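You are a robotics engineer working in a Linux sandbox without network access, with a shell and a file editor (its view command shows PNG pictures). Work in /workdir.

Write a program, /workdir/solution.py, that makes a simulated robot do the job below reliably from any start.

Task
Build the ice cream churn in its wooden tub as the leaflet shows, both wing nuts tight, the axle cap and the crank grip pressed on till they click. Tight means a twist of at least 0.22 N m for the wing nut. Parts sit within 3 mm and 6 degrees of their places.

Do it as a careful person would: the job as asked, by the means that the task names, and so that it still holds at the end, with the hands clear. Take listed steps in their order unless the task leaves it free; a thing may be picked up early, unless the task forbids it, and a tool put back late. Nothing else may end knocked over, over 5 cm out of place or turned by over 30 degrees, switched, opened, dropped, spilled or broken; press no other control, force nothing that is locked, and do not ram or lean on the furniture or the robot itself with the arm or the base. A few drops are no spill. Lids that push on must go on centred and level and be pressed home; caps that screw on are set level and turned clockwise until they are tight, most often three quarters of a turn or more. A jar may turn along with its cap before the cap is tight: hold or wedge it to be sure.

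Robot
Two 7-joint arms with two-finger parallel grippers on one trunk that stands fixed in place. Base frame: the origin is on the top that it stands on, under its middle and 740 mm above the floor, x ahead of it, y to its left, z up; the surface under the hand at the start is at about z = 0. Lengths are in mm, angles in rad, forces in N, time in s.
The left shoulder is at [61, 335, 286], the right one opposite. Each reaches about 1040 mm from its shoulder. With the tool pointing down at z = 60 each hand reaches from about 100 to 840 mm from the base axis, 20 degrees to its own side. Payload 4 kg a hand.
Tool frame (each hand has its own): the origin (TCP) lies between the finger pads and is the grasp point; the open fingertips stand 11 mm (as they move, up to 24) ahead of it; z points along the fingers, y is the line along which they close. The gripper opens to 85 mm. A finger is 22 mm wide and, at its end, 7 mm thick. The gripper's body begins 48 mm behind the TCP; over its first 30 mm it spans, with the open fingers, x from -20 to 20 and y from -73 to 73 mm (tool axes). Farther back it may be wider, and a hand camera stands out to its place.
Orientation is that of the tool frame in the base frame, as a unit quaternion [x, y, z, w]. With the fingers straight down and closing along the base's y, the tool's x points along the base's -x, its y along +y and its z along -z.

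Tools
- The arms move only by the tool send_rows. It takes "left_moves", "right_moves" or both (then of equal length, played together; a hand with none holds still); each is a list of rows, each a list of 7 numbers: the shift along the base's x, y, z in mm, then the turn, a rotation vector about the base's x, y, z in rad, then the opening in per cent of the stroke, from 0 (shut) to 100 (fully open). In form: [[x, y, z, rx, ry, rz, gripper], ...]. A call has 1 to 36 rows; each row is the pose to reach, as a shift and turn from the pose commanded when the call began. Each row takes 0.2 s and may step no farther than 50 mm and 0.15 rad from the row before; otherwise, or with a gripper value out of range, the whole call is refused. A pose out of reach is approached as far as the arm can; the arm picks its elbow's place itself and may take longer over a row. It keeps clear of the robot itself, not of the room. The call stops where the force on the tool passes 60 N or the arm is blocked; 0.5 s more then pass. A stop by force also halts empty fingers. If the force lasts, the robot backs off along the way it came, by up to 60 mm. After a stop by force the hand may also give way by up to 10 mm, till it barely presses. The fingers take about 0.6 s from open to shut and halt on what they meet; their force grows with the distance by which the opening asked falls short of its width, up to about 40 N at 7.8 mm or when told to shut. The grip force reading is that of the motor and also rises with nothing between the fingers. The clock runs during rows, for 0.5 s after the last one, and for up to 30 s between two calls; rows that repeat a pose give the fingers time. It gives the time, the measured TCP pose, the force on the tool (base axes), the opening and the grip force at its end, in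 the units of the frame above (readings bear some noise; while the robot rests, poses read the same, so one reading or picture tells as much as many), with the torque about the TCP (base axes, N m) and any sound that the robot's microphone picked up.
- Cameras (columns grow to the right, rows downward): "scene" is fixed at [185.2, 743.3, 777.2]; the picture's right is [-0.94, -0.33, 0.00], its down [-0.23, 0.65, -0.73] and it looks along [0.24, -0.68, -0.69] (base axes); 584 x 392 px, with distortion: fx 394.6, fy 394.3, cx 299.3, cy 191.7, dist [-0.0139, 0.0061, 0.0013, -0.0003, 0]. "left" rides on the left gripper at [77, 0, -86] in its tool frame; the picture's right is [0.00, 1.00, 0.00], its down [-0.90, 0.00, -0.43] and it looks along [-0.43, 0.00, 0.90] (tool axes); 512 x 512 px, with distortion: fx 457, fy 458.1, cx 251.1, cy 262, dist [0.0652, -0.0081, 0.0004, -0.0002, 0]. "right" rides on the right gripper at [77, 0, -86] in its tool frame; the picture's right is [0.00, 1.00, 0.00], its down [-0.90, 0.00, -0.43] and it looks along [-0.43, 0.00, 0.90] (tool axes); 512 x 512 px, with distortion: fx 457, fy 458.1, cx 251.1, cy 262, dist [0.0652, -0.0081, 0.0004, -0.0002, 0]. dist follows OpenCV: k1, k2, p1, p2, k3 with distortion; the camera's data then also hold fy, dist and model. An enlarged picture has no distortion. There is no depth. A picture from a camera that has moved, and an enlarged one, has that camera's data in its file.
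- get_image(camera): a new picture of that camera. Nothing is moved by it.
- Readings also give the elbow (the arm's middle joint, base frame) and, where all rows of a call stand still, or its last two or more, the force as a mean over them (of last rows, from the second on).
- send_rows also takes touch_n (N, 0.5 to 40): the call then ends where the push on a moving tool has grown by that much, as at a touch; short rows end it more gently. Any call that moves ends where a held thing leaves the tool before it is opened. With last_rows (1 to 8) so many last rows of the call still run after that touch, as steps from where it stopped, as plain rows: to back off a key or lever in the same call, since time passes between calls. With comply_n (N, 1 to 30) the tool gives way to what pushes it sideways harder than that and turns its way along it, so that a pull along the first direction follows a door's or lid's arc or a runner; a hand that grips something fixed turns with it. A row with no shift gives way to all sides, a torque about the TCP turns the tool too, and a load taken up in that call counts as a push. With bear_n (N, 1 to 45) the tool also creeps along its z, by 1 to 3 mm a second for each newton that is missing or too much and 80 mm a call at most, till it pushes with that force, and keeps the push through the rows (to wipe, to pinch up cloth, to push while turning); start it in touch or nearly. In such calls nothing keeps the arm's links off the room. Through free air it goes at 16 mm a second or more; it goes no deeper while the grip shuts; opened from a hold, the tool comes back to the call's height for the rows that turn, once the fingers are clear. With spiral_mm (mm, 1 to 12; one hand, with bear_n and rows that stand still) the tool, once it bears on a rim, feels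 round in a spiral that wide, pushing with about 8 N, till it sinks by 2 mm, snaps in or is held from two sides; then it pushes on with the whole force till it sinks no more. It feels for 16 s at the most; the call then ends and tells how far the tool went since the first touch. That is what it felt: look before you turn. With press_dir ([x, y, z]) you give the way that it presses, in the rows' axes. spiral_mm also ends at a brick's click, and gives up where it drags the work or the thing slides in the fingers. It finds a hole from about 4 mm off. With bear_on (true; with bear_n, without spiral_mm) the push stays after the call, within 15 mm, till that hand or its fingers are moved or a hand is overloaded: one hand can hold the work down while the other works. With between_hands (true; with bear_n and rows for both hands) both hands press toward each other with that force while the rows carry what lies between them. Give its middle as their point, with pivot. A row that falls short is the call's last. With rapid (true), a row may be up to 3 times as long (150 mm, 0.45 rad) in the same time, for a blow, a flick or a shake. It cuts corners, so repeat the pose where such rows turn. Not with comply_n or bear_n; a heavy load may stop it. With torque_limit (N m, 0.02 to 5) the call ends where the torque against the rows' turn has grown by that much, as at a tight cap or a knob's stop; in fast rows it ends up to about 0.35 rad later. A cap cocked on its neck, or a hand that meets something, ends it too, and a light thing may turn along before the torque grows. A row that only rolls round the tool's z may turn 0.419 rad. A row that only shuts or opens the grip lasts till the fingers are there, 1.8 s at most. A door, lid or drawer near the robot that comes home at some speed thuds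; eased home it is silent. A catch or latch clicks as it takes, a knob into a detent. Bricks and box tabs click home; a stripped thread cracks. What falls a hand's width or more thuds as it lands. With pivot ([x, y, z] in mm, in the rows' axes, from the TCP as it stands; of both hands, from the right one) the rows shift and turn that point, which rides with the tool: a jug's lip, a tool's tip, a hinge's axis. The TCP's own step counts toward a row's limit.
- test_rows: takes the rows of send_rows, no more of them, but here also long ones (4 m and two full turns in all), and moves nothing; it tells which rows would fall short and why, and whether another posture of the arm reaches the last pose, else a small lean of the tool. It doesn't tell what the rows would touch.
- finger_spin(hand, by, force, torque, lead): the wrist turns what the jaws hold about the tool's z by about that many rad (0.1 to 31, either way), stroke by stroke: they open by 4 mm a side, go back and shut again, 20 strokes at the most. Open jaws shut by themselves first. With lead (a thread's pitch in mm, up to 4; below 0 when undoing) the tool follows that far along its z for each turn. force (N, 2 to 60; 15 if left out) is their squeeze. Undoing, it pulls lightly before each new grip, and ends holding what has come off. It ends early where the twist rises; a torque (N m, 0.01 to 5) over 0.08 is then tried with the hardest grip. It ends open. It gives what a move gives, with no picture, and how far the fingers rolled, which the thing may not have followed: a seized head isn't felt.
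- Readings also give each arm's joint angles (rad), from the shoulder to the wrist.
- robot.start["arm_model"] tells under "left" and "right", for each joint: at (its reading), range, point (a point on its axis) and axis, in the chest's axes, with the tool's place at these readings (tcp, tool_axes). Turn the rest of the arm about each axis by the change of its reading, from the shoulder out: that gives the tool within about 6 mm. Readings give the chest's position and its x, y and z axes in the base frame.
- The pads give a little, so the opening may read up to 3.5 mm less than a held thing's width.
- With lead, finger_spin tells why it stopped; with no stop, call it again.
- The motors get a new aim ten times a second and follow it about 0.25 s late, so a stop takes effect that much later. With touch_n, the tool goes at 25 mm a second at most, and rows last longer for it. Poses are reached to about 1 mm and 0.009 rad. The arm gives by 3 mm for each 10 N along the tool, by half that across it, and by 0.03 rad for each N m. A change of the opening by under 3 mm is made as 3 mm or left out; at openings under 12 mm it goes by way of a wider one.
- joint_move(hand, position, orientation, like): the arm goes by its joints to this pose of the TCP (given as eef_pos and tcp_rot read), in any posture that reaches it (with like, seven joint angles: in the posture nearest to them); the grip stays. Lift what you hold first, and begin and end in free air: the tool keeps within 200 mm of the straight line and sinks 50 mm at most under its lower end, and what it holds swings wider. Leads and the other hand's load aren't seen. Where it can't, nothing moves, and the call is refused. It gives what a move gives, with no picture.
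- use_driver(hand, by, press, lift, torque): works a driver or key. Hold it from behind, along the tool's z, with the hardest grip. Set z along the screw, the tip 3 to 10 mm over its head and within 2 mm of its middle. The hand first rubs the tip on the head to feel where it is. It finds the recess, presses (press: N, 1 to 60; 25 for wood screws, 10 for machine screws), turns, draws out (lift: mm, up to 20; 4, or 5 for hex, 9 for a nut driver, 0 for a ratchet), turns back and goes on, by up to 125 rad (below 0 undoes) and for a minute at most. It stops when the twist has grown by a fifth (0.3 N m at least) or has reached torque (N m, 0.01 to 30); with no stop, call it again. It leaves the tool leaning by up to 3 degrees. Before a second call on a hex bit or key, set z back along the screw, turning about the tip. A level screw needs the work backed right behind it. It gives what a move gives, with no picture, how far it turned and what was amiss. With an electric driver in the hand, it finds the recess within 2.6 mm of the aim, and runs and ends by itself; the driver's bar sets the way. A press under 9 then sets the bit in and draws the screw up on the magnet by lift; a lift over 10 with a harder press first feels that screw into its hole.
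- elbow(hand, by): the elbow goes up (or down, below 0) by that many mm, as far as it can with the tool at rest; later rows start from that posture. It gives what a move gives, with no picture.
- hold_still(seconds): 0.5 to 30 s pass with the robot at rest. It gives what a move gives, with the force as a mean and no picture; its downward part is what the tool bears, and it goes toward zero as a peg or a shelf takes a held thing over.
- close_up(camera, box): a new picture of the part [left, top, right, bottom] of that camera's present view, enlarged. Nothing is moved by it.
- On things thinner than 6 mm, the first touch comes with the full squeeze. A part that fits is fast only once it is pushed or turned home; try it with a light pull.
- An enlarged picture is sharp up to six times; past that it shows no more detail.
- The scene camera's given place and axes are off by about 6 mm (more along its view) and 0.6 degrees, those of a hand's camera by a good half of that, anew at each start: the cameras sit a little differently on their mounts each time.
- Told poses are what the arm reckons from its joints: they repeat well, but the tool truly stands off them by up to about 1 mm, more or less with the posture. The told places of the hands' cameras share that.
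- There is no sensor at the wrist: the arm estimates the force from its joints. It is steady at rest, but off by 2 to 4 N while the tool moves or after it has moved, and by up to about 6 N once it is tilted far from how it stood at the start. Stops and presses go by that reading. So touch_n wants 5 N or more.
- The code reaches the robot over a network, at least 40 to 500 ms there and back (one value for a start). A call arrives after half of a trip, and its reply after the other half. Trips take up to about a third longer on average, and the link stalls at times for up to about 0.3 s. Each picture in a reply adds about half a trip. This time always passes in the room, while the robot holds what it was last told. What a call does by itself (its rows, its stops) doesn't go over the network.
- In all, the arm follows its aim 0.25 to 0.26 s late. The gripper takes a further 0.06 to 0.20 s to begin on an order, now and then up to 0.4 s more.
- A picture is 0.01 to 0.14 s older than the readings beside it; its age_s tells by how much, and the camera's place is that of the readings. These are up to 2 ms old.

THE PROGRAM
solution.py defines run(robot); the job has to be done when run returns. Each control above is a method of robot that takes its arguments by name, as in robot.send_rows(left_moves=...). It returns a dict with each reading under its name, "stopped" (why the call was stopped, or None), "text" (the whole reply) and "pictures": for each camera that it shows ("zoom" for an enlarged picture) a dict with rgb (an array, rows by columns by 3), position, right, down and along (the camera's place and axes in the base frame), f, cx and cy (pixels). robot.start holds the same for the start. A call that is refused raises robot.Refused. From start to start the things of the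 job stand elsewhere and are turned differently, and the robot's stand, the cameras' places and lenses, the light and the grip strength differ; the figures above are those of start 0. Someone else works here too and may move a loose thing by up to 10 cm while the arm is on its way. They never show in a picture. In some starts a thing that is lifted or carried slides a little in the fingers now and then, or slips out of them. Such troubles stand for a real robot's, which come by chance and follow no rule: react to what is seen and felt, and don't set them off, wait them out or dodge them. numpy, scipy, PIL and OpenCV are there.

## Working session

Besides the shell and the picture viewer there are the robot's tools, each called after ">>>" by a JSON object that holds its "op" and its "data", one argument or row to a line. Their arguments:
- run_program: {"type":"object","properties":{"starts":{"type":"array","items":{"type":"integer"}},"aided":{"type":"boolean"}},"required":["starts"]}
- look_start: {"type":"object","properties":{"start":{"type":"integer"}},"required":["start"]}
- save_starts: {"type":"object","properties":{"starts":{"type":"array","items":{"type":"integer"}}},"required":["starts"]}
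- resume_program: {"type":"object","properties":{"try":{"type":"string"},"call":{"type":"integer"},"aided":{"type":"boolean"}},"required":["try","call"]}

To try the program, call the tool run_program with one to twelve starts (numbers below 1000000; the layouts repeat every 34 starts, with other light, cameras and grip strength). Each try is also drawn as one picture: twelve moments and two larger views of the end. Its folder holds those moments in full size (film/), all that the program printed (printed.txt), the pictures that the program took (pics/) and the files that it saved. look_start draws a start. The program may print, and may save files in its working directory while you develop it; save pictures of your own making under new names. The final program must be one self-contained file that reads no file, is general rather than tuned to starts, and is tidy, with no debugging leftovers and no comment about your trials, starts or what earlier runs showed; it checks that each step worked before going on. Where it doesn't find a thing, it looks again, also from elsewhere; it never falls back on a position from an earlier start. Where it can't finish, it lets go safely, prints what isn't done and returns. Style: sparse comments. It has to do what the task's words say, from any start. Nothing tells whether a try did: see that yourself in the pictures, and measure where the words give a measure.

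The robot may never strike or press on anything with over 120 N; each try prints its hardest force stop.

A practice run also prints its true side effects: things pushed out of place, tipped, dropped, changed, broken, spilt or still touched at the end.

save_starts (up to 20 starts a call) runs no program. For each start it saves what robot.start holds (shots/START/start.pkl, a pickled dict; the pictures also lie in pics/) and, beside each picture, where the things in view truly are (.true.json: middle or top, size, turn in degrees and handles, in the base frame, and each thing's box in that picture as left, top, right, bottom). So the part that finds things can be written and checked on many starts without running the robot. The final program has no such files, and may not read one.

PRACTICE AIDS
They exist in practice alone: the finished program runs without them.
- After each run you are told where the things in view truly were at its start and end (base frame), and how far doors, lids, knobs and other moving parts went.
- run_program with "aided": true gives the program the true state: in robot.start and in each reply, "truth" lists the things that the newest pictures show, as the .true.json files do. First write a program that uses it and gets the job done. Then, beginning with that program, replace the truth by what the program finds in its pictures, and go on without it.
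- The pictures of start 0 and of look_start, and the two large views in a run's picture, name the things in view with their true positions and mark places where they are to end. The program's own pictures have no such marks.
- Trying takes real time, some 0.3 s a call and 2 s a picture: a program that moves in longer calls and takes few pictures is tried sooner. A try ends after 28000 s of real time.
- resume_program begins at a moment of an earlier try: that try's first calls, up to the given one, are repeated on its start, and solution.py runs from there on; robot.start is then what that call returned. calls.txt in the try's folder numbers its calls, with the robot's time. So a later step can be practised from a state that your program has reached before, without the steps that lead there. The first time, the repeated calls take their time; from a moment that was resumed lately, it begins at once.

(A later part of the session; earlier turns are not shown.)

```bash
cd /workdir; cat dev/p3_parts.py; cat dev/p7_plan.py
```

```text
def cogs(teeth, root, tip, phase=0.0):
    tooth = np.array([(root, -2.0), (tip - 2.7, -2.0), (tip, -0.8), (tip, 0.8), (tip - 2.7, 2.0), (root, 2.0)])
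    return np.concatenate([tooth @ turn(Z * 2 * PI * (k + phase) / teeth)[:2, :2].T for k in range(teeth)])


def rounded(width, depth, r):
    middles = rectangle(width - 2 * r, depth - 2 * r)
    return np.concatenate([circle(r, m, (k - 1) * PI / 2, k * PI / 2)[::12] for k, m in enumerate(middles)])


def make_block():
    s = Shape(2.5).prism(rounded(48, 22, 2.5), 0, 124, faces="b")
    s.outline(rounded(47.4, 21.4, 2.5), 123.3, between=[(0, 1), (-1, 0)])
    for p in rectangle(46.8, 20.8):
        s.line((*p, 3), (*p, 122))
    return s.lathe([(0, 125), (7, 125), (7, 130.3), (6.3, 131), (0, 131)], rings=(2,))


def make_can():
    return Shape(3.0).lathe([(0, 0), (46, 0), (46, 128), (44.6, 128), (44.6, 4), (0, 4)], rings=(1, 2, 3, 4))


def make_paddle():
    s = Shape(2.0).prism(rectangle(7, 7), 161, 171, faces="tv")
    s.lathe([(0, 10), (5, 10), (5, 161), (0, 161)], rings=(2,))
    s.prism(rectangle(80, 6), 0, 7).prism(rectangle(5, 80), 0, 6)
    for side in (turn(Z * 0), turn(Z * PI)):
        s.prism(rectangle(5, 5, (37.5, 0)), 7, 104, faces="tv", frame=side)
        for z in (30, 62, 94):
            s.prism(rectangle(14.5, 2.2), 5, 35, faces="v", frame=side @ shift(z=z) @ turn(X * 0.62) @ turn(Y * PI / 2))
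    return s


def make_cover():
    profile = [(41, 0), (44, 0), (44, 6), (49, 6), (49, 9), (14, 9), (14, 21), (6.1, 21), (6.1, 6), (41, 6)]
    return Shape(2.0).lathe(profile, rings=(3, 4, 5, 6, 7), walls=(5,))


def make_bridge():
    half = np.r_[circle(20, (48, 0), 0.927, PI - 0.927)[::8], circle(22, (0, 0), 0.814, PI - 0.814)[::6]]
    back = (half * (1, -1))[::-1]
    ring = np.r_[circle(16, (112, 0), -PI / 2, PI / 2)[::2], half, circle(16, (-112, 0), PI / 2, 1.5 * PI)[::2], back]
    s = Shape(2.5).prism(ring, 0, 10, [circle(4.6, (112, 0)), circle(4.6, (-112, 0)), circle(8.3)])
    s.lathe([(0, 10), (11, 10), (11, 18), (0, 18)], rings=(2,), at=(48, 0))
    return s.lathe([(0, 18), (5, 18), (5, 50), (4, 51), (0, 51)], rings=(2, 3), at=(48, 0))


def make_nut():
    s = Shape(1.0).lathe([(4.2, 0), (8, 0), (8, 10.8), (4.2, 10.8)], rings=(0, 1, 2, 3))
    wing = np.array([(7, 2), (17, 8), (19, 18), (13, 18), (7, 10)], float)
    for side in (0, PI):
        s.prism(wing, -2, 2, faces="tbv", frame=turn(Z * side) @ turn(X * PI / 2))
    return s


def make_bush():
    return Shape(1.0).lathe([(5.4, 0), (7.8, 0), (7.8, 10), (12.5, 10), (12.5, 18), (5.4, 18)], rings=(0, 1, 3, 4, 5))


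def make_small_gear():
    return Shape(1.2).prism(cogs(12, 14.2, 20.5), 0, 10, [rectangle(7.8, 7.8)])


def make_large_gear():
    s = Shape(1.5).prism(cogs(20, 26.2, 32.5, 0.5), 0, 10, [circle(5.6)])
    s.lathe([(5.6, 10), (15, 10), (15, 14), (5.6, 14)], rings=(2,))
    return s.prism(rectangle(18, 18), 14, 22, [circle(5.6)], "tv")


def make_crank():
    ring = np.r_[circle(10, (62, 0), -1.44, 1.44)[::2], circle(18, (0, 0), 1.44, 2 * PI - 1.44)[::2]]
    s = Shape(1.5).prism(ring, 0, 8, [rectangle(19.1, 19.1)])
    return s.lathe([(0, 8), (4, 8), (4, 29), (3, 30), (0, 30)], rings=(3,), at=(62, 0))


def make_cap():
    profile = [(5, 0), (11, 0), (11, 12.5), (9, 15), (3, 16), (0, 16), (0, 12), (5, 12)]
    return Shape(1.0).lathe(profile, rings=(1,), soft=(2, 3))


def make_grip():
    profile = [(4.3, 0), (10.5, 0), (9.5, 10), (13.5, 29), (13.2, 32), (9, 39), (0, 40), (0, 22), (4.3, 22)]
    return Shape(1.2).lathe(profile, rings=(0, 1), soft=(3, 4, 5))


def make_tub():
    s = Shape(2.5)
    s.lathe([(0, 0), (90, 0), (94, 114), (84.2, 114), (82, 12), (0, 12)], rings=(2, 3), walls=())
    s.lathe([(51.3, 12), (51.3, 22.9), (48, 22.9), (47, 20.7), (47, 12)], rings=(1, 3), walls=())
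    for side in (1, -1):
        at = (0, 65.8 * side)
        s.prism(rectangle(56.7, 29.3, at), 12, 75.2, [rectangle(50.2, 23.9, at)], "t")
        at = (112 * side, 0)
        s.prism(rectangle(32, 26, (108 * side, 0)), 108, 120, faces="")
        s.lathe([(0, 120), (9, 120), (9, 159.2), (8, 160), (0, 160)], rings=(2,), at=at)
        s.lathe([(0, 160), (4, 160), (4, 178.5), (3, 180.2), (0, 180.2)], rings=(3,), at=at, walls=(1,))
    return s


def make_leaflet():
    board = shift(0, -97, 11) @ turn(X * PI / 3)
    s = Shape(8.0).prism(rectangle(420, 297, (0, 148.5)), -6, 0, faces="t", frame=board)
    return s.prism(rectangle(420, 193), 0, 4, faces="")


def make_finger():
    profile = np.array([(0, 0), (0, -70), (28, -70), (26, -45), (12, -20), (8, 0)], float)
    return Shape(4.0).prism(profile, -12, 12, faces="", frame=pose(rot=np.c_[Y, Z, X]))


def make_pads():
    """The edges of the wide open finger pads, in the tool's frame."""
    s = Shape(1.5)
    for side in (1, -1):
        s.line((-11.5, 43.15 * side, -25.5), (-11.5, 43.15 * side, 6.5)).line((-8, 42.35 * side, 9.85), (8, 42.35 * side, 9.85))
        s.line((11, 44.35 * side, -25.5), (11, 44.35 * side, 6.5)).line((11.6, 44.6 * side, -26.95), (11.6, 49.6 * side, -26.95))
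    return s


class Kind:
    """A sort of part.

    period: the turn that maps it onto itself, 0 if it is round; guise: a turn that nearly does.
    clarity: how well its edges show in a close picture.
    blob: the width and the height of its patch in a picture from above.
    tones: its colour against the table, each with how far it may stray; fallen: the same on its side, if that differs.
    holds: pinches that can build it in; spare: pinches that can only move it about.
    """

    def __init__(self, name, shape, period, clarity, blob, tones, holds=(), spare=(), guise=None, fallen=None):
        self.name, self.shape, self.period, self.clarity, self.blob = name, shape, period, clarity, blob
        self.tones, self.fallen, self.holds, self.spare = tones, fallen, list(holds), list(spare)
        self.turns = [turn(Z * a) for a in np.arange(0, 6.28, period or PI / 12)]
        self.guises = [turn(Z * a) for a in np.arange(guise, period - 0.01, guise)] if guise else []

    def rests(self):
        """The ways in which the part can lie on the table, upright first."""
        rests = [np.eye(4)]
        for down in [Z, *directions(200)]:
            T = self.shape.settled(turn(swing(down + 1e-6 * X, -Z)))
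            if all(angle_between(T[2, :3], (known @ S)[2, :3]) > 0.2 for known in rests for S in self.turns):
                rests.append(T)
        return rests


# The middle of a pinch, the heading of its closing line, the width there, how far the fingertips go past it,
# the slope of the closing line, and how far the tool may tilt about it.
Pinch = collections.namedtuple("Pinch", "middle heading width depth slope steepest", defaults=[0.0, PI])


def all_round(middle, width, depth, count=8):
    return [Pinch(middle, k * PI / count, width, depth) for k in range(count)]


def across_block(z):
    return [Pinch((0, 0, z), PI / 2, 22, 9), Pinch((0, 0, z), 0, 48, 9)]


GREY = dict(red=(0.01, 0.06), blue=(-0.02, 0.07))
RED = dict(red=(0.85, 0.25), blue=(-0.05, 0.15))
STEEL = dict(busy=(1, 0.4))
TUB = Kind("tub", make_tub(), PI, 0.75, (170, 70), dict(bright=(-0.6, 0.5), red=(0.19, 0.08), blue=(-0.23, 0.1)))
LEAFLET = Kind("leaflet", make_leaflet(), 2 * PI, 0.85, (300, 130), {})
BLOCK = Kind("freezer block", make_block(), PI, 0.75, (45, 85), dict(red=(-0.5, 0.2), blue=(0.3, 0.13)),
             holds=across_block(116), spare=across_block(85) + across_block(25))
CAN = Kind("cream can", make_can(), 0, 0.58, (90, 110), dict(bright=(-0.8, 0.45)), fallen=dict(shiny=(0.8, 0.45)),
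           holds=[Pinch((44.6, 0, 116), 0, 4, 12, steepest=0.6)])
PADDLE = Kind("paddle", make_paddle(), PI, 0.55, (70, 60), STEEL, holds=all_round((0, 0, 148), 10, 13, 4),
              spare=all_round((0, 0, 125), 10, 9), guise=PI / 2)
COVER = Kind("cover", make_cover(), 0, 0.52, (95, 9), dict(bright=(0.03, 0.25), red=(-0.1, 0.04), blue=(0.03, 0.04)),
             holds=[Pinch((0, 0, 16), 0, 28, 5.2)], spare=[Pinch((0, 0, 24), 0, 28, 8.5), Pinch((42.5, 0, -4), 0, 3, 5)])
BRIDGE = Kind("bridge", make_bridge(), 2 * PI, 0.82, (130, 10), RED, holds=[Pinch((0, 0, 5), PI / 2, 34, 3.0)],
              spare=all_round((48, 0, 38), 10, 12) + [Pinch((x, 0, 5), PI / 2, 34, 6) for x in (-85, 85)]
              + [Pinch((-24, 0, 5), PI / 2, 10, 6, PI / 2)], guise=PI)
NUT = Kind("wing nut", make_nut(), PI, 0.5, (22, 9), STEEL, holds=[Pinch((0, 0, 6), PI / 2 - 0.3, 16, 3.5)],
           spare=[Pinch((0, 0, 6), PI / 2 + k * 0.3, 16, 3.5) for k in (1, 0)]
           + [Pinch((0, 0, 15), k * 0.3, 38 - abs(k), 9) for k in (0, 1, -1)])
BUSH = Kind("bush", make_bush(), 0, 0.75, (25, 15), dict(red=(0.22, 0.12), blue=(-0.7, 0.3)),
            holds=[Pinch((0, 0, 14), 0, 25, 2.5)])
SMALL_GEAR = Kind("small gear", make_small_gear(), PI / 2, 0.55, (38, 9), dict(red=(0.21, 0.1), blue=(-0.9, 0.3)),
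                  holds=[Pinch((0, 0, 5), k * PI / 12, 40, 3.3) for k in (1, 3, 5)], guise=PI / 6)
LARGE_GEAR = Kind("large gear", make_large_gear(), PI / 2, 0.55, (60, 11),
                  dict(bright=(0.35, 0.4), blue=(-0.08, 0.12), busy=(1, 0.5)), holds=[Pinch((0, 0, 18), 0, 18, 2.8)],
                  spare=all_round((0, 0, 5), 64, 3.3, 10)[:5], guise=PI / 10)
CRANK = Kind("crank", make_crank(), 2 * PI, 0.82, (55, 8), RED, holds=[Pinch((0, 0, 4), PI / 2, 36, 2.4)],
             spare=all_round((62, 0, 21), 8, 9) + [Pinch((28, 0, 4), PI / 2, 8, 5, PI / 2)])
CAP = Kind("axle cap", make_cap(), 0, 0.7, (22, 12), dict(bright=(-0.95, 0.3)), holds=[Pinch((0, 0, 9), 0, 22, 5)])
GRIP = Kind("crank grip", make_grip(), 0, 0.78, (30, 14), dict(red=(0.19, 0.07), blue=(-0.33, 0.09)),
            holds=[Pinch((0, 0, 29), 0, 27, 9)])
FINGER, PADS = make_finger(), make_pads()


class Thing:
    """One part: its pose where that is known, its seat in the tub once it is built in, and where it was seen in error."""

    def __init__(self, kind):
        self.kind, self.shape, self.name = kind, kind.shape, kind.name
        self.T = self.seat = self.last_seen = None
        self.fast, self.mirages = False, []

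    @property
    def middle(self):
        return apply(self.T, self.shape.middle)

    def place(self, T):
        """Notes where the part was seen; the small gear is the same either way up."""
        self.T = T @ about((0, 0, 5), X * PI) if self.kind is SMALL_GEAR and T[2, 2] < 0 else T

    def forget(self):
        self.last_seen, self.T = self.T, None

    def credit(self, T):
        """A little for a pose that rests as the part last did, and a debit where it was seen so in error."""
        def rests_like(known):
            return known is not None and any(angle_between(T[2, :3], (known @ S)[2, :3]) < 0.3 for S in self.kind.turns)

        errors = sum(rests_like(M) and norm(apply(T - M, self.shape.middle)) < 15 for M in self.mirages)
        return 0.04 * rests_like(self.last_seen) - 0.1 * min(errors, 2)

    def surroundings(self, margin):
        points = apply(self.T, self.shape.sparse)
        return np.concatenate([points + margin * way(a) for a in np.arange(4) * PI / 2])

# ---------------------------------------------------------------- planning

# A part goes down to its seat in the tub through one or two mouths. A mouth belongs to a host, lies at
# some height and is entered when the part is at another; size is how much of the host to look at there.
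Step = collections.namedtuple("Step", "kind seat mouths")
Mouth = collections.namedtuple("Mouth", "host height entry size play keyed", defaults=[False])
SHAFT, AXLE, STUD = Mouth(PADDLE, 188, 188, 13, 0.6), Mouth(BRIDGE, 211, 211, 10, 0.8), Mouth(TUB, 180, 183, 8, 0.8)
POCKET, TEETH = Mouth(TUB, 75, 75, 0, 1.5), Mouth(BRIDGE, 188, 188, 0, 0)
# Pressing the grip onto a crank that overhangs would lever the crank off. So the crank goes on half a turn
# back, where it sags onto the small gear, and is cranked forward at the end; what it drives starts back as well.
SAG, LAG = about((15, 0, 0), Y * 0.085), PI / 3
STEPS = (
    Step(BLOCK, shift(0, 66, 12), [POCKET]),
    Step(BLOCK, shift(0, -66, 12), [POCKET]),
    Step(CAN, shift(0, 0, 12), [Mouth(TUB, 22, 22, 0, 1.2)]),
    Step(PADDLE, flat(0, 0, LAG, 16.5), [Mouth(CAN, 140, 140, 50, 3), Mouth(CAN, 22, 23, 0, 1.0)]),
    Step(COVER, shift(0, 0, 134), [SHAFT._replace(entry=182, play=1.2), Mouth(CAN, 140, 140, 50, 1.0)]),
    Step(BRIDGE, shift(0, 0, 160), [Mouth(TUB, 188, 188, 0, 2), Mouth(TUB, 180, 180, 0, 0.8)]),
    Step(NUT, shift(112, 0, 170), [STUD]),
    Step(NUT, shift(-112, 0, 170), [STUD]),
    Step(BUSH, shift(0, 0, 160), [SHAFT, Mouth(BRIDGE, 170, 170, 10, 0.7)]),
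    Step(SMALL_GEAR, flat(0, 0, LAG, 178), [SHAFT._replace(keyed=True)]),
    Step(LARGE_GEAR, shift(48, 0, 178), [AXLE, TEETH]),
    Step(CRANK, flat(48, 0, PI, 192), [AXLE._replace(size=0), Mouth(LARGE_GEAR, 200, 200, 16, 0.7, True)]),
    Step(GRIP, shift(-14, 0, 200), [Mouth(CRANK, 222, 222, 10, 0.7)]),
    Step(CAP, shift(48, 0, 200), [AXLE]),
)
Plan = collections.namedtuple("Plan", "cost hand width grasp start goals")
WIDE, LOOSE, SLACK, ASTRIDE = 16, 8, 2, 78
SLIGHT_TILTS = (0, 0.06, 0.15)
ALL_TILTS = (0, 0.15, 0.35, 0.6, 0.8, 1.0, 1.3, 1.55, 1.9, 2.2, 2.5, 2.8, 3.1)


def grasp_of(pinch, T, flip, tilt, floor=0.0):
    """The tool's pose on a part that rests at T, its fingertips just clear of what it rests on."""
    line = T @ pose(pinch.middle) @ turn(Z * (pinch.heading - PI / 2)) @ turn(X * pinch.slope)
    tool = line @ turn(Z * flip) @ turn(Y * (PI + tilt)) @ shift(z=pinch.depth)
    x, y, z, height = tool[2]
    low = max(0.0, floor + 1.5 + 11 * abs(x) + (pinch.width + WIDE + 14) / 2 * abs(y) - height) / max(1 - y * y, 0.1)
    return inv(T) @ tool @ shift(low * x * (1 - 0.9 * z), 0, low * (z + 0.9 * x * x) - finger_tip(pinch.width))


def is_handy(tool):
    return abs(tool[2, 1]) < 0.8 and tool[2, 2] < -0.2


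def headroom(balls):
    """How far a gripper is above the table, with a margin for all but the fingers."""
    return (balls[:, 2] - balls[:, 3] - 4 * (balls[:, 3] > 9)).min()


def fits(shape, pinch, grasp):
    """Whether the open gripper is clear of a part, and its pads will meet the part at the pinch."""
    balls = moved_balls(grasp, gripper_balls(round(pinch.width + WIDE)))
    if (shape.tree.query(balls[:, :3])[0] - balls[:, 3]).min() < 0.5:
        return False
    x, y, z = apply(inv(grasp), shape.skin).T
    if ((abs(x) < 22) & (z < -38)).any():
        return False
    between = y[(abs(x) < 11) & (z < finger_tip(pinch.width) - 1.5) & (abs(y) < pinch.width / 2 + 8)]
    return len(between) > 0 and np.ptp(between) > pinch.width - 3.5


def relabel(kind, T, like):
    """The same pose, turned by the part's symmetry to be as near as it can to another."""
    angle = yaw_of(inv(T) @ like)
    return T @ turn(Z * (angle - wrap(angle, kind.period) if kind.period else angle))


class Planner:
    """Chooses hands, grasps and, for parts that can't go straight to their seats, stops on the table."""

    def __init__(self, rig):
        self.rig = rig
        self.ground = None
        self.shunned, self.taken = [], []

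    def stance(self, hand, but, tool, opening, back, rise, slack=0.0):
        """How awkward it is to stand at a tool pose and to come to it, and the joint angles there."""
        rig, arm = self.rig, self.rig.arms[hand]
        q = arm.solve(tool) if is_handy(tool) else None
        nearby = [] if q is None else [arm.solve(tool @ shift(z=-back)), arm.solve(shift(z=rise) @ tool)]
        if q is None or any(p is None or abs(p - q).max() > 1.2 for p in nearby):
            return None
        balls = np.concatenate([rig.arm_balls(hand, q, opening), rig.arm_balls(hand, nearby[0], opening)])
        gap = rig.clearance(hand, balls, but, floor=-60)
        failures = sum(abs(T - tool)[:3, :3].max() < 0.25 and norm((T - tool)[:3, 3]) < 10 for T in self.shunned)
        if min(gap - 1.5, headroom(balls)) < -slack or failures > 2:
            return None
        strain = np.maximum(0.6 - np.minimum(q - arm.low, arm.high - q), 0).sum()
        return 3 * strain + 0.3 * max(0, 12 - gap) + 2 * angle_between(tool[:3, 2], -Z) + 12 * abs(tool[2, 1]) + 4 * failures, q

    def leaving(self, T):
        """The stance for leaving the held part at T; as it is held, it may fall a little short of what was planned."""
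        rig = self.rig
        return self.stance(rig.hand, [rig.held], T @ inv(rig.hold), rig.width(rig.hand) + LOOSE, 24, 30, SLACK)

    def takes(self, part, T, tilt, pinches, hands=HANDS):
        """The ways to take a part from pose T at one tilt: a plan with no goal yet, and the joint angles."""
        shape, pinches = part.shape, [pinch for pinch in pinches if tilt <= pinch.steepest]
        for (rank, pinch), flip, side in itertools.product(enumerate(pinches), (0, PI), {tilt, -tilt}):
            grasps = [(T @ S, grasp_of(pinch, T @ S, flip, side, shape.bottom(T))) for S in part.kind.turns]
            grasps = [(S, grasp) for S, grasp in grasps if is_handy(S @ grasp) and fits(shape, pinch, grasp)]
            for hand in hands:
                starts = [(S, grasp, self.stance(hand, [part], S @ grasp, pinch.width + WIDE, 45, 30)) for S, grasp in grasps]
                extra = 0.3 * min(rank, 2) + 1.5 * (hand != self.rig.hand)
                for S, grasp, (cost, q) in sorted((s for s in starts if s[2]), key=lambda s: s[2][0])[:3]:
                    yield Plan(cost + extra, hand, pinch.width, grasp, S, []), q

    def ends(self, part, take, goals, rise):
        """The plans that bring a part from one way of taking it to each of these poses."""
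        plan, start = take
        for goal in goals:
            if stance := self.stance(plan.hand, [part], goal @ plan.grasp, plan.width + LOOSE, 24, rise):
                yield plan._replace(cost=plan.cost + stance[0] + 0.3 * abs(stance[1] - start).max(), goals=[goal, *goals])

    def best(self, part, T, goals, rise, tilts, pinches, hands=HANDS):
        """The best hand and grasp to take a part from pose T to one of these poses."""
        for tilt in tilts if goals else ():
            plans = [plan for take in self.takes(part, T, tilt, pinches, hands) for plan in self.ends(part, take, goals, rise)]
            if plans:
                return min(plans, key=lambda plan: plan.cost)
        return None

    def remoteness(self, spot):
        return sum(max(0, abs(norm(spot[:2] - arm.root[:2, 3]) - 470) - 110) for arm in self.rig.arms.values())

    def spots(self, part):
        """Open places among those where things have stood, the handiest first."""
        rig, extent = self.rig, min(np.linalg.norm(part.shape.skin[:, :2], axis=1).max(), 50)
        grid = np.mgrid[tuple(map(slice, self.ground.min_bound, self.ground.max_bound, (30, 30)))].reshape(2, -1).T
        rated = []
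        for spot in grid[self.ground.find_simplex(grid) >= 0]:
            balls = np.array([[*spot, 20, extent + 10], [*spot, 120, 50]])
            room = rig.clearance(rig.hand, balls, but=[part], floor=-200)
            if room > 0 and all(norm(spot - taken) > 90 for taken in self.taken):
                rated.append((0.15 * self.remoteness(spot) - room, *spot))
        spots = []
        for _, *spot in sorted(rated):
            if all(norm(np.subtract(spot, known)) > 100 for known in spots):
                spots.append(spot)
        return spots[:7]

    def placings(self, part, spot, rest, period):
        """Poses in which a part can rest at a spot, clear of other things."""
        poses = [flat(*spot, yaw) @ rest for yaw in np.arange(0, period - 0.01, PI / 6)] or [flat(*spot, 0) @ rest]
        return [T for T in poses if self.rig.room(part, T) > 12]

    def screwing_hands(self):
        """The elbow swings wide while the wrist rolls, so a hand near the wall must not do that."""
        return [h for h in HANDS if -apply(inv(self.rig.wall), self.rig.arms[h].root[:3, 3])[1] > 480]

    def steady(self, part, places, yaws, along):
        """The best hand and grasp to hold an upright round part and take it through these places without a turn."""
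        pinch, options = part.kind.holds[0], []
        for hand, tilt, yaw in itertools.product(HANDS, (0, 0.15, -0.15, 0.35, -0.35), yaws):
            grasp = turn(Z * yaw) @ grasp_of(pinch, part.T, PI / 2, tilt)
            stances = [self.stance(hand, [part, *along], pose(at) @ grasp, pinch.width + WIDE, 30, 10) for at in places]
            if all(stances):
                options.append((max(cost for cost, _ in stances) + 1.5 * (hand != self.rig.hand), hand, grasp))
        if not options:
            raise Trouble(f"the {part.name} is out of reach")
        return min(options, key=lambda option: option[0])[1:]

    def to_seat(self, part, T, step, seat):
        if lean_of(T) > 0.1:
            return None
        seats = [seat @ S for S in part.kind.turns]
        rise = step.mouths[0].entry - step.seat[2, 3] + 12
        if part.kind is NUT:
            return self.best(part, T, seats, rise, (0,), NUT.holds, self.screwing_hands())
        return self.best(part, T, seats, rise, SLIGHT_TILTS, part.kind.holds)

    def to_stop(self, part, step, seat):
        """A move to a place from which the part can go to its seat, or else can be stood up."""
        kind, spots = part.kind, self.spots(part)
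        tilts = sorted(ALL_TILTS, key=lambda tilt: abs(tilt - lean_of(part.T) / 2))
        for spot in spots if lean_of(part.T) < 2 else ():
            standing = [T for T in self.placings(part, spot, np.eye(4), kind.period) if self.to_seat(part, T, step, seat)]
            if plan := self.best(part, part.T, [T @ S for T in standing for S in kind.turns], 30, tilts, kind.holds + kind.spare):
                return plan
        return self.to_tip(part, spots)

    def to_tip(self, part, spots):
        """A move that leaves a fallen part so that it tips over to be as near to upright as it can."""
        shape, pinches, options = part.shape, part.kind.holds + part.kind.spare, []
        takes = [take for tilt in ALL_TILTS for take in self.takes(part, part.T, tilt, pinches)]
        for take, lean, side in itertools.product(takes, np.arange(-1.0, 1.2, 0.125), (0, -0.4, 0.4, -0.7, 0.7)):
            T = turn(X * side) @ turn(Y * (PI + lean)) @ inv(take[0].grasp)
            T = shape.grounded(pose(-apply(T, shape.middle)) @ T)
            drop = max(0.0, 0.5 - headroom(moved_balls(T @ take[0].grasp, gripper_balls(round(take[0].width + LOOSE)))))
            if drop < 8 and (not side or take[0].width < 12):
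                farther = turn(unit(swing(Z, T[:3, 2])) * 0.25) @ T
                rest, worst = shape.settled(T), shape.settled(farther)
                cost = 3 * lean_of(rest) + 2 * lean_of(worst) + 1.5 * norm(rotvec(rest @ inv(T)))
                options.append((cost + 0.3 * drop + abs(side) + 0.15 * take[0].cost, take, shift(z=drop) @ T))
        for _, take, T in sorted(options, key=lambda option: option[0])[:300]:
            for spot in spots[:3]:
                plans = sorted(self.ends(part, take, self.placings(part, spot, T, 2 * PI), 30), key=lambda plan: plan.cost)
                if plans:
                    return max(plans, key=lambda plan: self.prospect(part, shape.settled(plan.goals[0])))
        return None

    def prospect(self, part, T):
        """Whether a part that lies at T can be taken from well behind its top, so as to be stood up."""
        tilt = np.clip(lean_of(T) - 0.9, 0, 0.6 * part.kind.holds[0].steepest)
        return next(self.takes(part, T, tilt, part.kind.holds + part.kind.spare), None) is not None

    def to_swivel(self, can):
        """A hand and its pose astride a lying can, and a shift and a turn after which the can's rim can be taken."""
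        middle, least = can.middle, min(self.rig.room(can, can.T) - 1, 3)
        astride = flat(*middle[:2], heading(can.T[:3, 2]), 70) @ turn(Y * PI) @ shift(z=-finger_tip(ASTRIDE))
        drags = [0 * X] + [r * way(a) for r in (50, 100, 160, 240) for a in np.arange(12) * PI / 6]
        moves = itertools.product(drags, np.arange(-12, 13) * PI / 12) if abs(middle[2] - 46) < 6 > abs(can.T[2, 3] - 46) else ()
        for drag, angle in sorted(moves, key=lambda move: norm(move[0]) / 100 + abs(move[1])):
            path = [pose(min(k, 1) * drag) @ about(middle, Z * max(k - 1, 0) * angle) for k in np.linspace(0, 2, 13)]
            ends = [path[-1] @ about(middle, Z * error) @ can.T for error in (0, 0.1, -0.1)]
            if all(self.rig.room(can, P @ can.T) > least for P in path) and all(self.prospect(can, T) for T in ends):
                for hand, tool in itertools.product(HANDS, (astride, astride @ turn(Z * PI))):
                    stances = [self.stance(hand, [can], P @ tool, ASTRIDE, 45, 30) for P in path]
                    if all(stances) and abs(np.diff([q for _, q in stances], axis=0)).max() < 1:
                        return hand, tool, drag, angle
        raise Stuck("the cream can can't be taken from where it is")

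    def to_shove(self, part):
        """A hand, and the ends of a stroke of its shut fingertips that pushes a part to a more open place."""
        rig, points = self.rig, apply(part.T, part.shape.sparse)
        least = min(rig.room(part, part.T) - 1, 5)
        pushes = [70 * way(a) for a in np.arange(16) * PI / 8 if part.shape.bottom(part.T) < 6]
        pushes = [push for push in pushes if all(rig.room(part, pose(push / k) @ part.T) > least for k in (1, 2, 4))]
        pushes.sort(key=lambda push: 0.15 * self.remoteness(part.middle + push) - rig.room(part, pose(push) @ part.T))
        hands, sides = (rig.hand, other(rig.hand)), np.arange(8) * PI / 4
        ways = itertools.product((0, 0.5, -0.5), pushes, (0.01, 0.35, 0.7), sides, np.arange(4) * PI / 2, hands)
        for aside, push, lean, side, roll, hand in ways:
            frame = flat(*part.middle[:2], heading(push))
            x, y, _ = apply(inv(frame), points).T
            line = aside * np.ptp(y) / 2
            tip = frame @ shift(x[abs(y - line) < 20].min(initial=0) - 18, line, 0)
            tool = tip @ turn(way(side) * lean) @ turn(Z * roll) @ turn(Y * PI) @ shift(z=-finger_tip(0))
            tool = shift(z=1.5 - headroom(moved_balls(tool, gripper_balls(0)))) @ tool
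            stances = (self.stance(hand, [part] * bool(k), pose(0.4 * k * push) @ tool, 0, 45, 30) for k in range(4))
            if all(stances):
                return hand, tool, pose(1.2 * push) @ tool
        raise Stuck(f"the {part.name} can't be taken from where it is")
```

```bash
cd /workdir; cat dev/p9_job.py | head -330
```

```text
# ---------------------------------------------------------------- the job

PECKS = [(0, 0), (0, 0)] + [(1, k * PI / 2) for k in (0, 2, 1, 3)] + [(1.7, k * PI / 4) for k in (1, 5, 3, 7, 0, 4, 2, 6)]
MESHING = [(0.6, 0), (1.4, 0)] + [(1.4, side * a) for a in (0.04, 0.08, 0.12, 0.16) for side in (1, -1)]
PITCH = 1.25
STUD_REACH = 690
PUSH_FITS = (CAP, GRIP)
ROCKING = (-0.38, 0.16, -0.08, 0.025)


class Job:
    def __init__(self, robot):
        self.rig = Rig(robot)
        self.scout, self.planner = Scout(self.rig), Planner(self.rig)
        self.tub, self.cranked = self.scout.tub, False

    def built(self, kind):
        return next((t for t in self.rig.things if t.kind is kind and t.seat is not None), None)

    # ---- taking and leaving parts

    def approach(self, part, plan):
        """Brings the open fingers round a part, which is measured twice on the way."""
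        rig, hand, kind = self.rig, plan.hand, part.kind
        self.scout.calibrate(hand)
        part.T, opening = plan.start, plan.width + WIDE
        self.planner.shunned.append(part.T @ plan.grasp)
        if opening < rig.width(hand):
            rig.set_fingers(hand, opening)
        rig.opening[hand] = opening
        tool = part.T @ plan.grasp
        others, points, near = rig.scenery(part), apply(part.T, part.shape.sparse), tool @ shift(z=-45)
        looks = [tool @ shift(-x, 0, -z) for z in (110, 85, 60) for x in (45, 20, 0)] + [tool @ shift(-80, 0, -110)]
        looks.sort(key=lambda T: -min(rig.camera_at(hand, T).sees(points, others).mean(), 0.5))
        rig.travel(hand, next((T for T in looks if rig.can_pass(hand, [T, near], 4)), near))
        first = rig.view(hand, part.surroundings(14))
        score, T = locate(first, kind, part.T, part.middle, 12, others, sweep=0.8)
        if score < 0.55 * kind.clarity * min(1, 0.1 + 1.5 * first.sees(points, others).mean()):
            raise Missed(f"the {part.name} is not where it was")
        part.T = relabel(kind, T, part.T)
        if not self.planner.stance(hand, [part], part.T @ plan.grasp, opening, 40, 15, SLACK):
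            raise Trouble(f"the {part.name} needs another grasp")
        rig.glide(hand, part.T @ plan.grasp @ shift(z=-42))
        rig.check_move(hand)
        second = rig.view(hand, part.surroundings(8))
        T = refine([first, second], part.shape, part.T, (5, 5, 1, 0, 0, 0.1), 2.0, others)
        if len(second.edges_of(part.shape, T, others)) > 25 and second.score(part.shape, T, others) < 0.35 * kind.clarity:
            raise Missed(f"the {part.name} is not where it was")
        part.T = shift(z=part.T[2, 3] - T[2, 3]) @ T
        rig.glide(hand, part.T @ plan.grasp, pace=6, touch_n=12)
        if rig.now["stopped"]:
            raise Missed(f"the fingers met something at the {part.name}")
        if norm((rig.tool(hand) - part.T @ plan.grasp)[:3, 3]) > 4:
            raise Trouble(f"the hand fell short of the {part.name}")

    def pick(self, part, plan):
        rig, hand = self.rig, plan.hand
        self.approach(part, plan)
        hold = inv(rig.tool(hand)) @ part.T
        hold[1, 3] = inv(plan.grasp)[1, 3]
        rig.set_fingers(hand, 0)
        if not max(1.5, plan.width - 6) < rig.width(hand) < plan.width + 4:
            raise Missed(f"the fingers missed the {part.name}")
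        rig.held, rig.hold, rig.squeezed = part, hold, rig.width(hand)
        self.planner.shunned.pop()
        rig.lift_clear(hand)
        self.measure_hold()

    def measure_hold(self):
        """Measures how the held part sits in the fingers, where it may have slid or swung."""
        rig, part = self.rig, self.rig.held
        points = apply(rig.load, part.shape.sparse)
        view = rig.view(rig.hand, np.r_[points - 6, points + 6])
        frame = rig.tool(rig.hand) @ shift(z=finger_tip(rig.width(rig.hand)) - 4)
        score, T = fit_hold(view, part.shape, rig.load, frame)
        if score < 0.3 * part.kind.clarity:
            raise Unclear(f"it is not clear how the {part.name} sits in the fingers")
        rig.hold = inv(rig.tool(rig.hand)) @ T

    def lower(self, T, pace):
        """Lowers the held part to T unless it meets something, and tells how far above T it is."""
        rig = self.rig
        rig.glide(rig.hand, T @ inv(rig.hold), pace=pace, touch_n=7)
        return rig.load[2, 3] - T[2, 3]

    def release(self):
        rig = self.rig
        rig.held.T, rig.held = rig.load, None
        self.back_off()

    def back_off(self):
        rig, hand = self.rig, self.rig.hand
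        rig.set_fingers(hand, max(rig.opening[hand], min(rig.width(hand) + LOOSE, STROKE)))
        rig.glide(hand, rig.tool(hand) @ shift(z=-24), pace=10)

    def put_down(self, goals):
        """Leaves the held part on the table in one of these poses, the first if it can."""
        rig, hand, part = self.rig, self.rig.hand, self.rig.held
        costs = [(stance[0] + (T is not goals[0]), T) for T in goals if (stance := self.planner.leaving(T))]
        if not costs:
            raise Trouble(f"there is no place for the {part.name}")
        goal = min(costs, key=lambda option: option[0])[1]
        rig.travel(hand, shift(z=30) @ goal @ inv(rig.hold))
        with contextlib.suppress(Unclear):
            self.measure_hold()
        if self.lower(shift(z=6) @ goal, 5) < 15:
            self.lower(shift(z=-2) @ goal, 1.5)
        if rig.load[2, 3] > goal[2, 3] + 6 and len(self.planner.taken) < 4:
            self.planner.taken.append(goal[:2, 3])
            raise Trouble(f"something is under the {part.name}")
        self.release()
        part.T = goal
        rig.lift_clear(hand)

    def set_aside(self):
        """Leaves the held part anywhere: upright if that can be done, else as it hangs."""
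        rig, part = self.rig, self.rig.held
        rig.lift_clear(rig.hand)
        spots = self.planner.spots(part)
        hanging = part.shape.grounded(pose(rot=rig.load[:3, :3]))
        for rest in (np.eye(4), hanging):
            goals = [T for spot in spots for T in self.planner.placings(part, spot, rest, 2 * PI)]
            if any(map(self.planner.leaving, goals)):
                break
        self.put_down(goals)

    def shove(self, part):
        """Pushes a part out of a place where the fingers can't take it."""
        rig, (hand, start, end) = self.rig, self.planner.to_shove(part)
        rig.set_fingers(hand, 0)
        rig.travel(hand, start @ shift(z=-45))
        rig.glide(hand, start, pace=6, touch_n=12)
        if not rig.now["stopped"]:
            rig.glide(hand, end, pace=5, touch_n=9)
            part.T = pose(0.8 * (rig.tool(hand) - start)[:3, 3] * (1, 1, 0)) @ part.T
        self.recover()

    def swivel(self, can):
        """Drags a lying can round under the open fingertips, as it would roll away from a push."""
        rig, (hand, tool, drag, angle) = self.rig, self.planner.to_swivel(can)
        rig.travel(hand, tool @ shift(z=-45))
        rig.set_fingers(hand, ASTRIDE)
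        rig.glide(hand, tool @ shift(z=6), pace=2, touch_n=7)
        hold = inv(rig.tool(hand)) @ can.T
        rig.set_fingers(hand, ASTRIDE - 8)
        rig.glide(hand, pose(drag) @ rig.tool(hand), pace=5, touch_n=20)
        if not rig.now["stopped"]:
            rig.roll(hand, angle, 0.1, torque_limit=1.5)
        can.T = rig.tool(hand) @ hold
        self.recover()

    # ---- putting parts in

    def seat_by(self, step, mouth):
        """Where a part belongs, going by one of its mouths."""
        hosts = mouth.host, next((m.host for m in step.mouths if m.keyed), TUB)
        seat, keyed = (host.T @ inv(host.seat) @ step.seat for host in map(self.built, hosts))
        return seat @ turn(Z * yaw_of(inv(seat) @ keyed))

    def entry(self, step, mouth, spin, rise=0.0):
        """The pose of a part as it comes to a mouth, or some way before that."""
        return self.seat_by(step, mouth) @ shift(z=mouth.entry - step.seat[2, 3] + rise) @ spin

    def feature(self, step, mouth):
        """The host of a mouth, the mouth's middle, and the piece of the host that shows where it is."""
        host = self.built(mouth.host)
        middle = apply(inv(host.seat), (*step.seat[:2, 3], mouth.height))
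        return host, apply(host.T, middle), host.shape.near(middle, mouth.size or 130)

    def lookout(self, step, spin):
        """A tool pose near the seat from which the mouth shows past the held part, and its height over the mouth."""
        rig, hand, first = self.rig, self.rig.hand, step.mouths[0]
        host, _, piece = self.feature(step, next((m for m in step.mouths if m.size), first))
        points = apply(host.T, piece.edges[::len(piece.edges) // 40 + 1, :3])
        best = -np.inf, None, None
        for rise, x, y in itertools.product((22, 12, 35, 55, 85, 120, 150), (55, 30, 0, -40), (0, 45, -45)):
            over = self.entry(step, first, spin, rise) @ inv(rig.hold)
            look = over @ shift(-x, y)
            merit = -0.002 * (2 * abs(rise - 22) + abs(x - 55) + abs(y))
            if merit + 1 > best[0]:
                merit += rig.camera_at(hand, look).sees(points, [(rig.held.shape, look @ rig.hold), *rig.scenery(host)]).mean()
                if merit > best[0] and rig.can_pass(hand, [look, over], 6):
                    best = merit, look, rise
        if best[1] is None:
            raise Trouble("there is no room over the seat")
        return best[1:]

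    def track_churn(self):
        """Brings the churn's pose up to date from where the hand is."""
        if not self.scout.track(self.rig.view(self.rig.hand), 0.35, 0.01 if self.built(BRIDGE) else 0.001):
            raise Trouble("the tub is not where it was")

    def aim(self, step, spin):
        """Brings the held part over its seat, and measures on the way where the mouths are."""
        rig, hand = self.rig, self.rig.hand
        look, rise = self.lookout(step, spin)
        rig.travel(hand, look)
        self.measure_hold()
        self.track_churn()
        for mouth in step.mouths:
            if mouth.size:
                host, middle, piece = self.feature(step, mouth)
                view = rig.view(hand, middle + (mouth.size + 5) * np.r_[np.eye(3), -np.eye(3)])
                yaws = np.linspace(-0.8, 0.7, 16) if mouth.keyed or mouth.host is PADDLE else [0]
                score, T = pinpoint(view, piece, host.T, middle, yaws, rig.in_sight(host))
                if score > 0.25:
                    host.T = T
        rig.glide(hand, self.entry(step, step.mouths[0], spin, rise) @ inv(rig.hold))
        rig.check_move(hand)
        self.measure_hold()

    def enter(self, step, mouth, spin):
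        """Lowers the held part into a mouth; where it meets the rim, it tries again a little aside."""
        rig, hand = self.rig, self.rig.hand
        entry = self.entry(step, mouth, spin)
        if rig.load[2, 3] > entry[2, 3] + 7 and not any(self.lower(entry @ shift(z=4), 5) < 2.5 for _ in range(3)):
            raise Trouble("something is in the way")
        if mouth.play:
            asides = [pose(mouth.play * r * way(yaw_of(rig.tool(hand)) + a)) for r, a in PECKS]
        else:
            outward = self.built(BRIDGE).T[:3, 0]
            asides = [pose(out * outward) @ about(entry[:3, 3], Z * a) for out, a in MESHING]
        if rig.held.kind is BUSH and mouth.host is BRIDGE:
            twist = about(entry[:3, 3], Z * 0.7 * np.sign(rig.joints(hand)[6] * rig.arms[hand].signs[6]))
            asides[2:] = [aside @ twist for aside in asides[:10]]
        for k, aside in enumerate(asides):
            if k:
                rig.glide(hand, aside @ entry @ shift(z=3) @ inv(rig.hold), pace=2)
            if self.lower(aside @ entry @ shift(z=-4.5), 1.5) < 2:
                return
        raise Trouble(f"the {rig.held.name} does not go in")

    def settle(self, step):
        """Lowers the held part the rest of the way, easing it to and fro if it sticks."""
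        rig = self.rig
        _, _, axis, at = self.seat_by(step, step.mouths[-1])[:3].T
        seat = pose(axis * (at[2] - rig.load[2, 3])) @ rig.load
        short = 5.0 if step.kind in PUSH_FITS else 2.5
        for k, (r, a) in enumerate(PECKS[:6]):
            if k:
                rig.glide(rig.hand, shift(z=2) @ rig.tool(rig.hand))
            twist = turn(Z * 0.15 * (k % 2) * (step.kind.period == 0))
            if self.lower(shift(z=-1.5) @ pose(0.7 * r * way(a)) @ seat @ twist, 3) < 1.5 + short:
                return
        if rig.load[2, 3] > at[2] + short + 3:
            raise Trouble(f"the {rig.held.name} does not go home")

    def line_up(self, step, spin):
        """Centres the held part on the bridge and turns it, with what is geared to it, into line."""
        rig, bridge = self.rig, self.built(BRIDGE)
        seat = bridge.T @ inv(bridge.seat) @ step.seat @ spin
        aside = np.clip((seat - rig.load)[:2, 3], -1.5, 1.5)
        turned = about(rig.load[:3, 3], Z * yaw_of(inv(rig.load) @ seat))
        rig.glide(rig.hand, shift(*aside, 0.8) @ turned @ rig.tool(rig.hand))

    def insert(self, step, spin):
        rig = self.rig
        for tries_left in (2, 1, 0):
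            try:
                self.aim(step, spin)
                rig.heard = ""
                for mouth in step.mouths:
                    self.enter(step, mouth, spin)
                if step.kind is NUT:
                    return self.start_thread()
                self.settle(step)
                if step.kind in (SMALL_GEAR, LARGE_GEAR, CRANK):
                    self.line_up(step, spin)
                return
            except Trouble as trouble:
                if not (tries_left and rig.held):
                    raise
                report(trouble)
                rig.lift_clear(rig.hand)
                self.scout.measure_tub()

    def measure(self, part, yaws=(0,)):
        """The score of a part close before the hand, whose pose is brought up to date."""
        view, others = self.rig.view(self.rig.hand, part.surroundings(6)), self.rig.scenery(part)
        T = max((part.T @ turn(Z * yaw) for yaw in yaws), key=lambda T: view.score(part.shape, T, others, slack=1.0))
        part.T = refine([view], part.shape, T, (1.5, 1.5, 1, 0.02, 0.02, 0.1), 3.0, others)
        return view.score(part.shape, part.T, others)

    def inspect(self, part, step):
        """Checks that a part that was let go sits in its seat, and counts it as built in."""
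        seat, sag = self.seat_by(step, step.mouths[-1]), SAG if part.kind is CRANK else np.eye(4)
        part.T, part.seat = part.T @ sag, None
        if self.measure(part) < 0.3 * part.kind.clarity:
            raise Lost(f"the {part.name} is not in its seat")
        miss, pushed = inv(seat) @ part.T @ inv(sag), part.kind in PUSH_FITS
        if norm(miss[:2, 3]) > 4 or miss[2, 3] > (9 if pushed else 4) or lean_of(miss) > 0.1:
            raise Trouble(f"the {part.name} does not sit right")
        part.seat = step.seat
        part.T = relabel(part.kind, seat @ flat(*miss[:2, 3] * pushed, yaw_of(miss)), self.tub.T @ step.seat) @ sag

    # ---- wing nuts

    def stroke_start(self, at, hold):
        """The heading of a nut from which the wrist best makes a clockwise half turn."""
        def strain(yaw):
            ends = [self.rig.arms[self.rig.hand].solve(pose(at) @ turn(Z * (yaw - a)) @ inv(hold)) for a in (0, PI / 2, PI)]
            return np.inf if any(q is None for q in ends) else max(abs(q[6]) for q in ends)

        return min(np.arange(0, 2 * PI, 0.1), key=strain)

    def start_thread(self):
        """Sets the held nut on its stud, gives it half a turn and tries it with a light pull."""
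        rig, hand = self.rig, self.rig.hand
        self.lower(shift(z=-3) @ rig.load, 1)
        rig.roll(hand, -PI, 0.16, -PITCH / 2, torque_limit=0.6)
        before, height = rig.push(hand), rig.load[2, 3]
        rig.glide(hand, shift(z=4) @ rig.tool(hand), pace=0.8, touch_n=7)
        if not rig.now["stopped"] and before - rig.push(hand) < 5:
            raise Trouble("the wing nut did not take the thread")
        rig.glide(hand, shift(z=height - rig.load[2, 3]) @ rig.tool(hand))

    def feels_tight(self, slack):
        """Turns on in small steps, and tells whether the twist comes to about twice what is asked."""
        rig, twists = self.rig, []
        while len(twists) < 10:
            twists.append(rig.twist(rig.hand) - slack)
            recent = np.mean(twists[-3:])
            if twists[-1] > 0.75 or (len(twists) >= 3 and recent > 0.48):
                return True
            if len(twists) >= 4 and recent < 0.15:
                break
            rig.roll(rig.hand, -0.1, 0.06)
        return False
```

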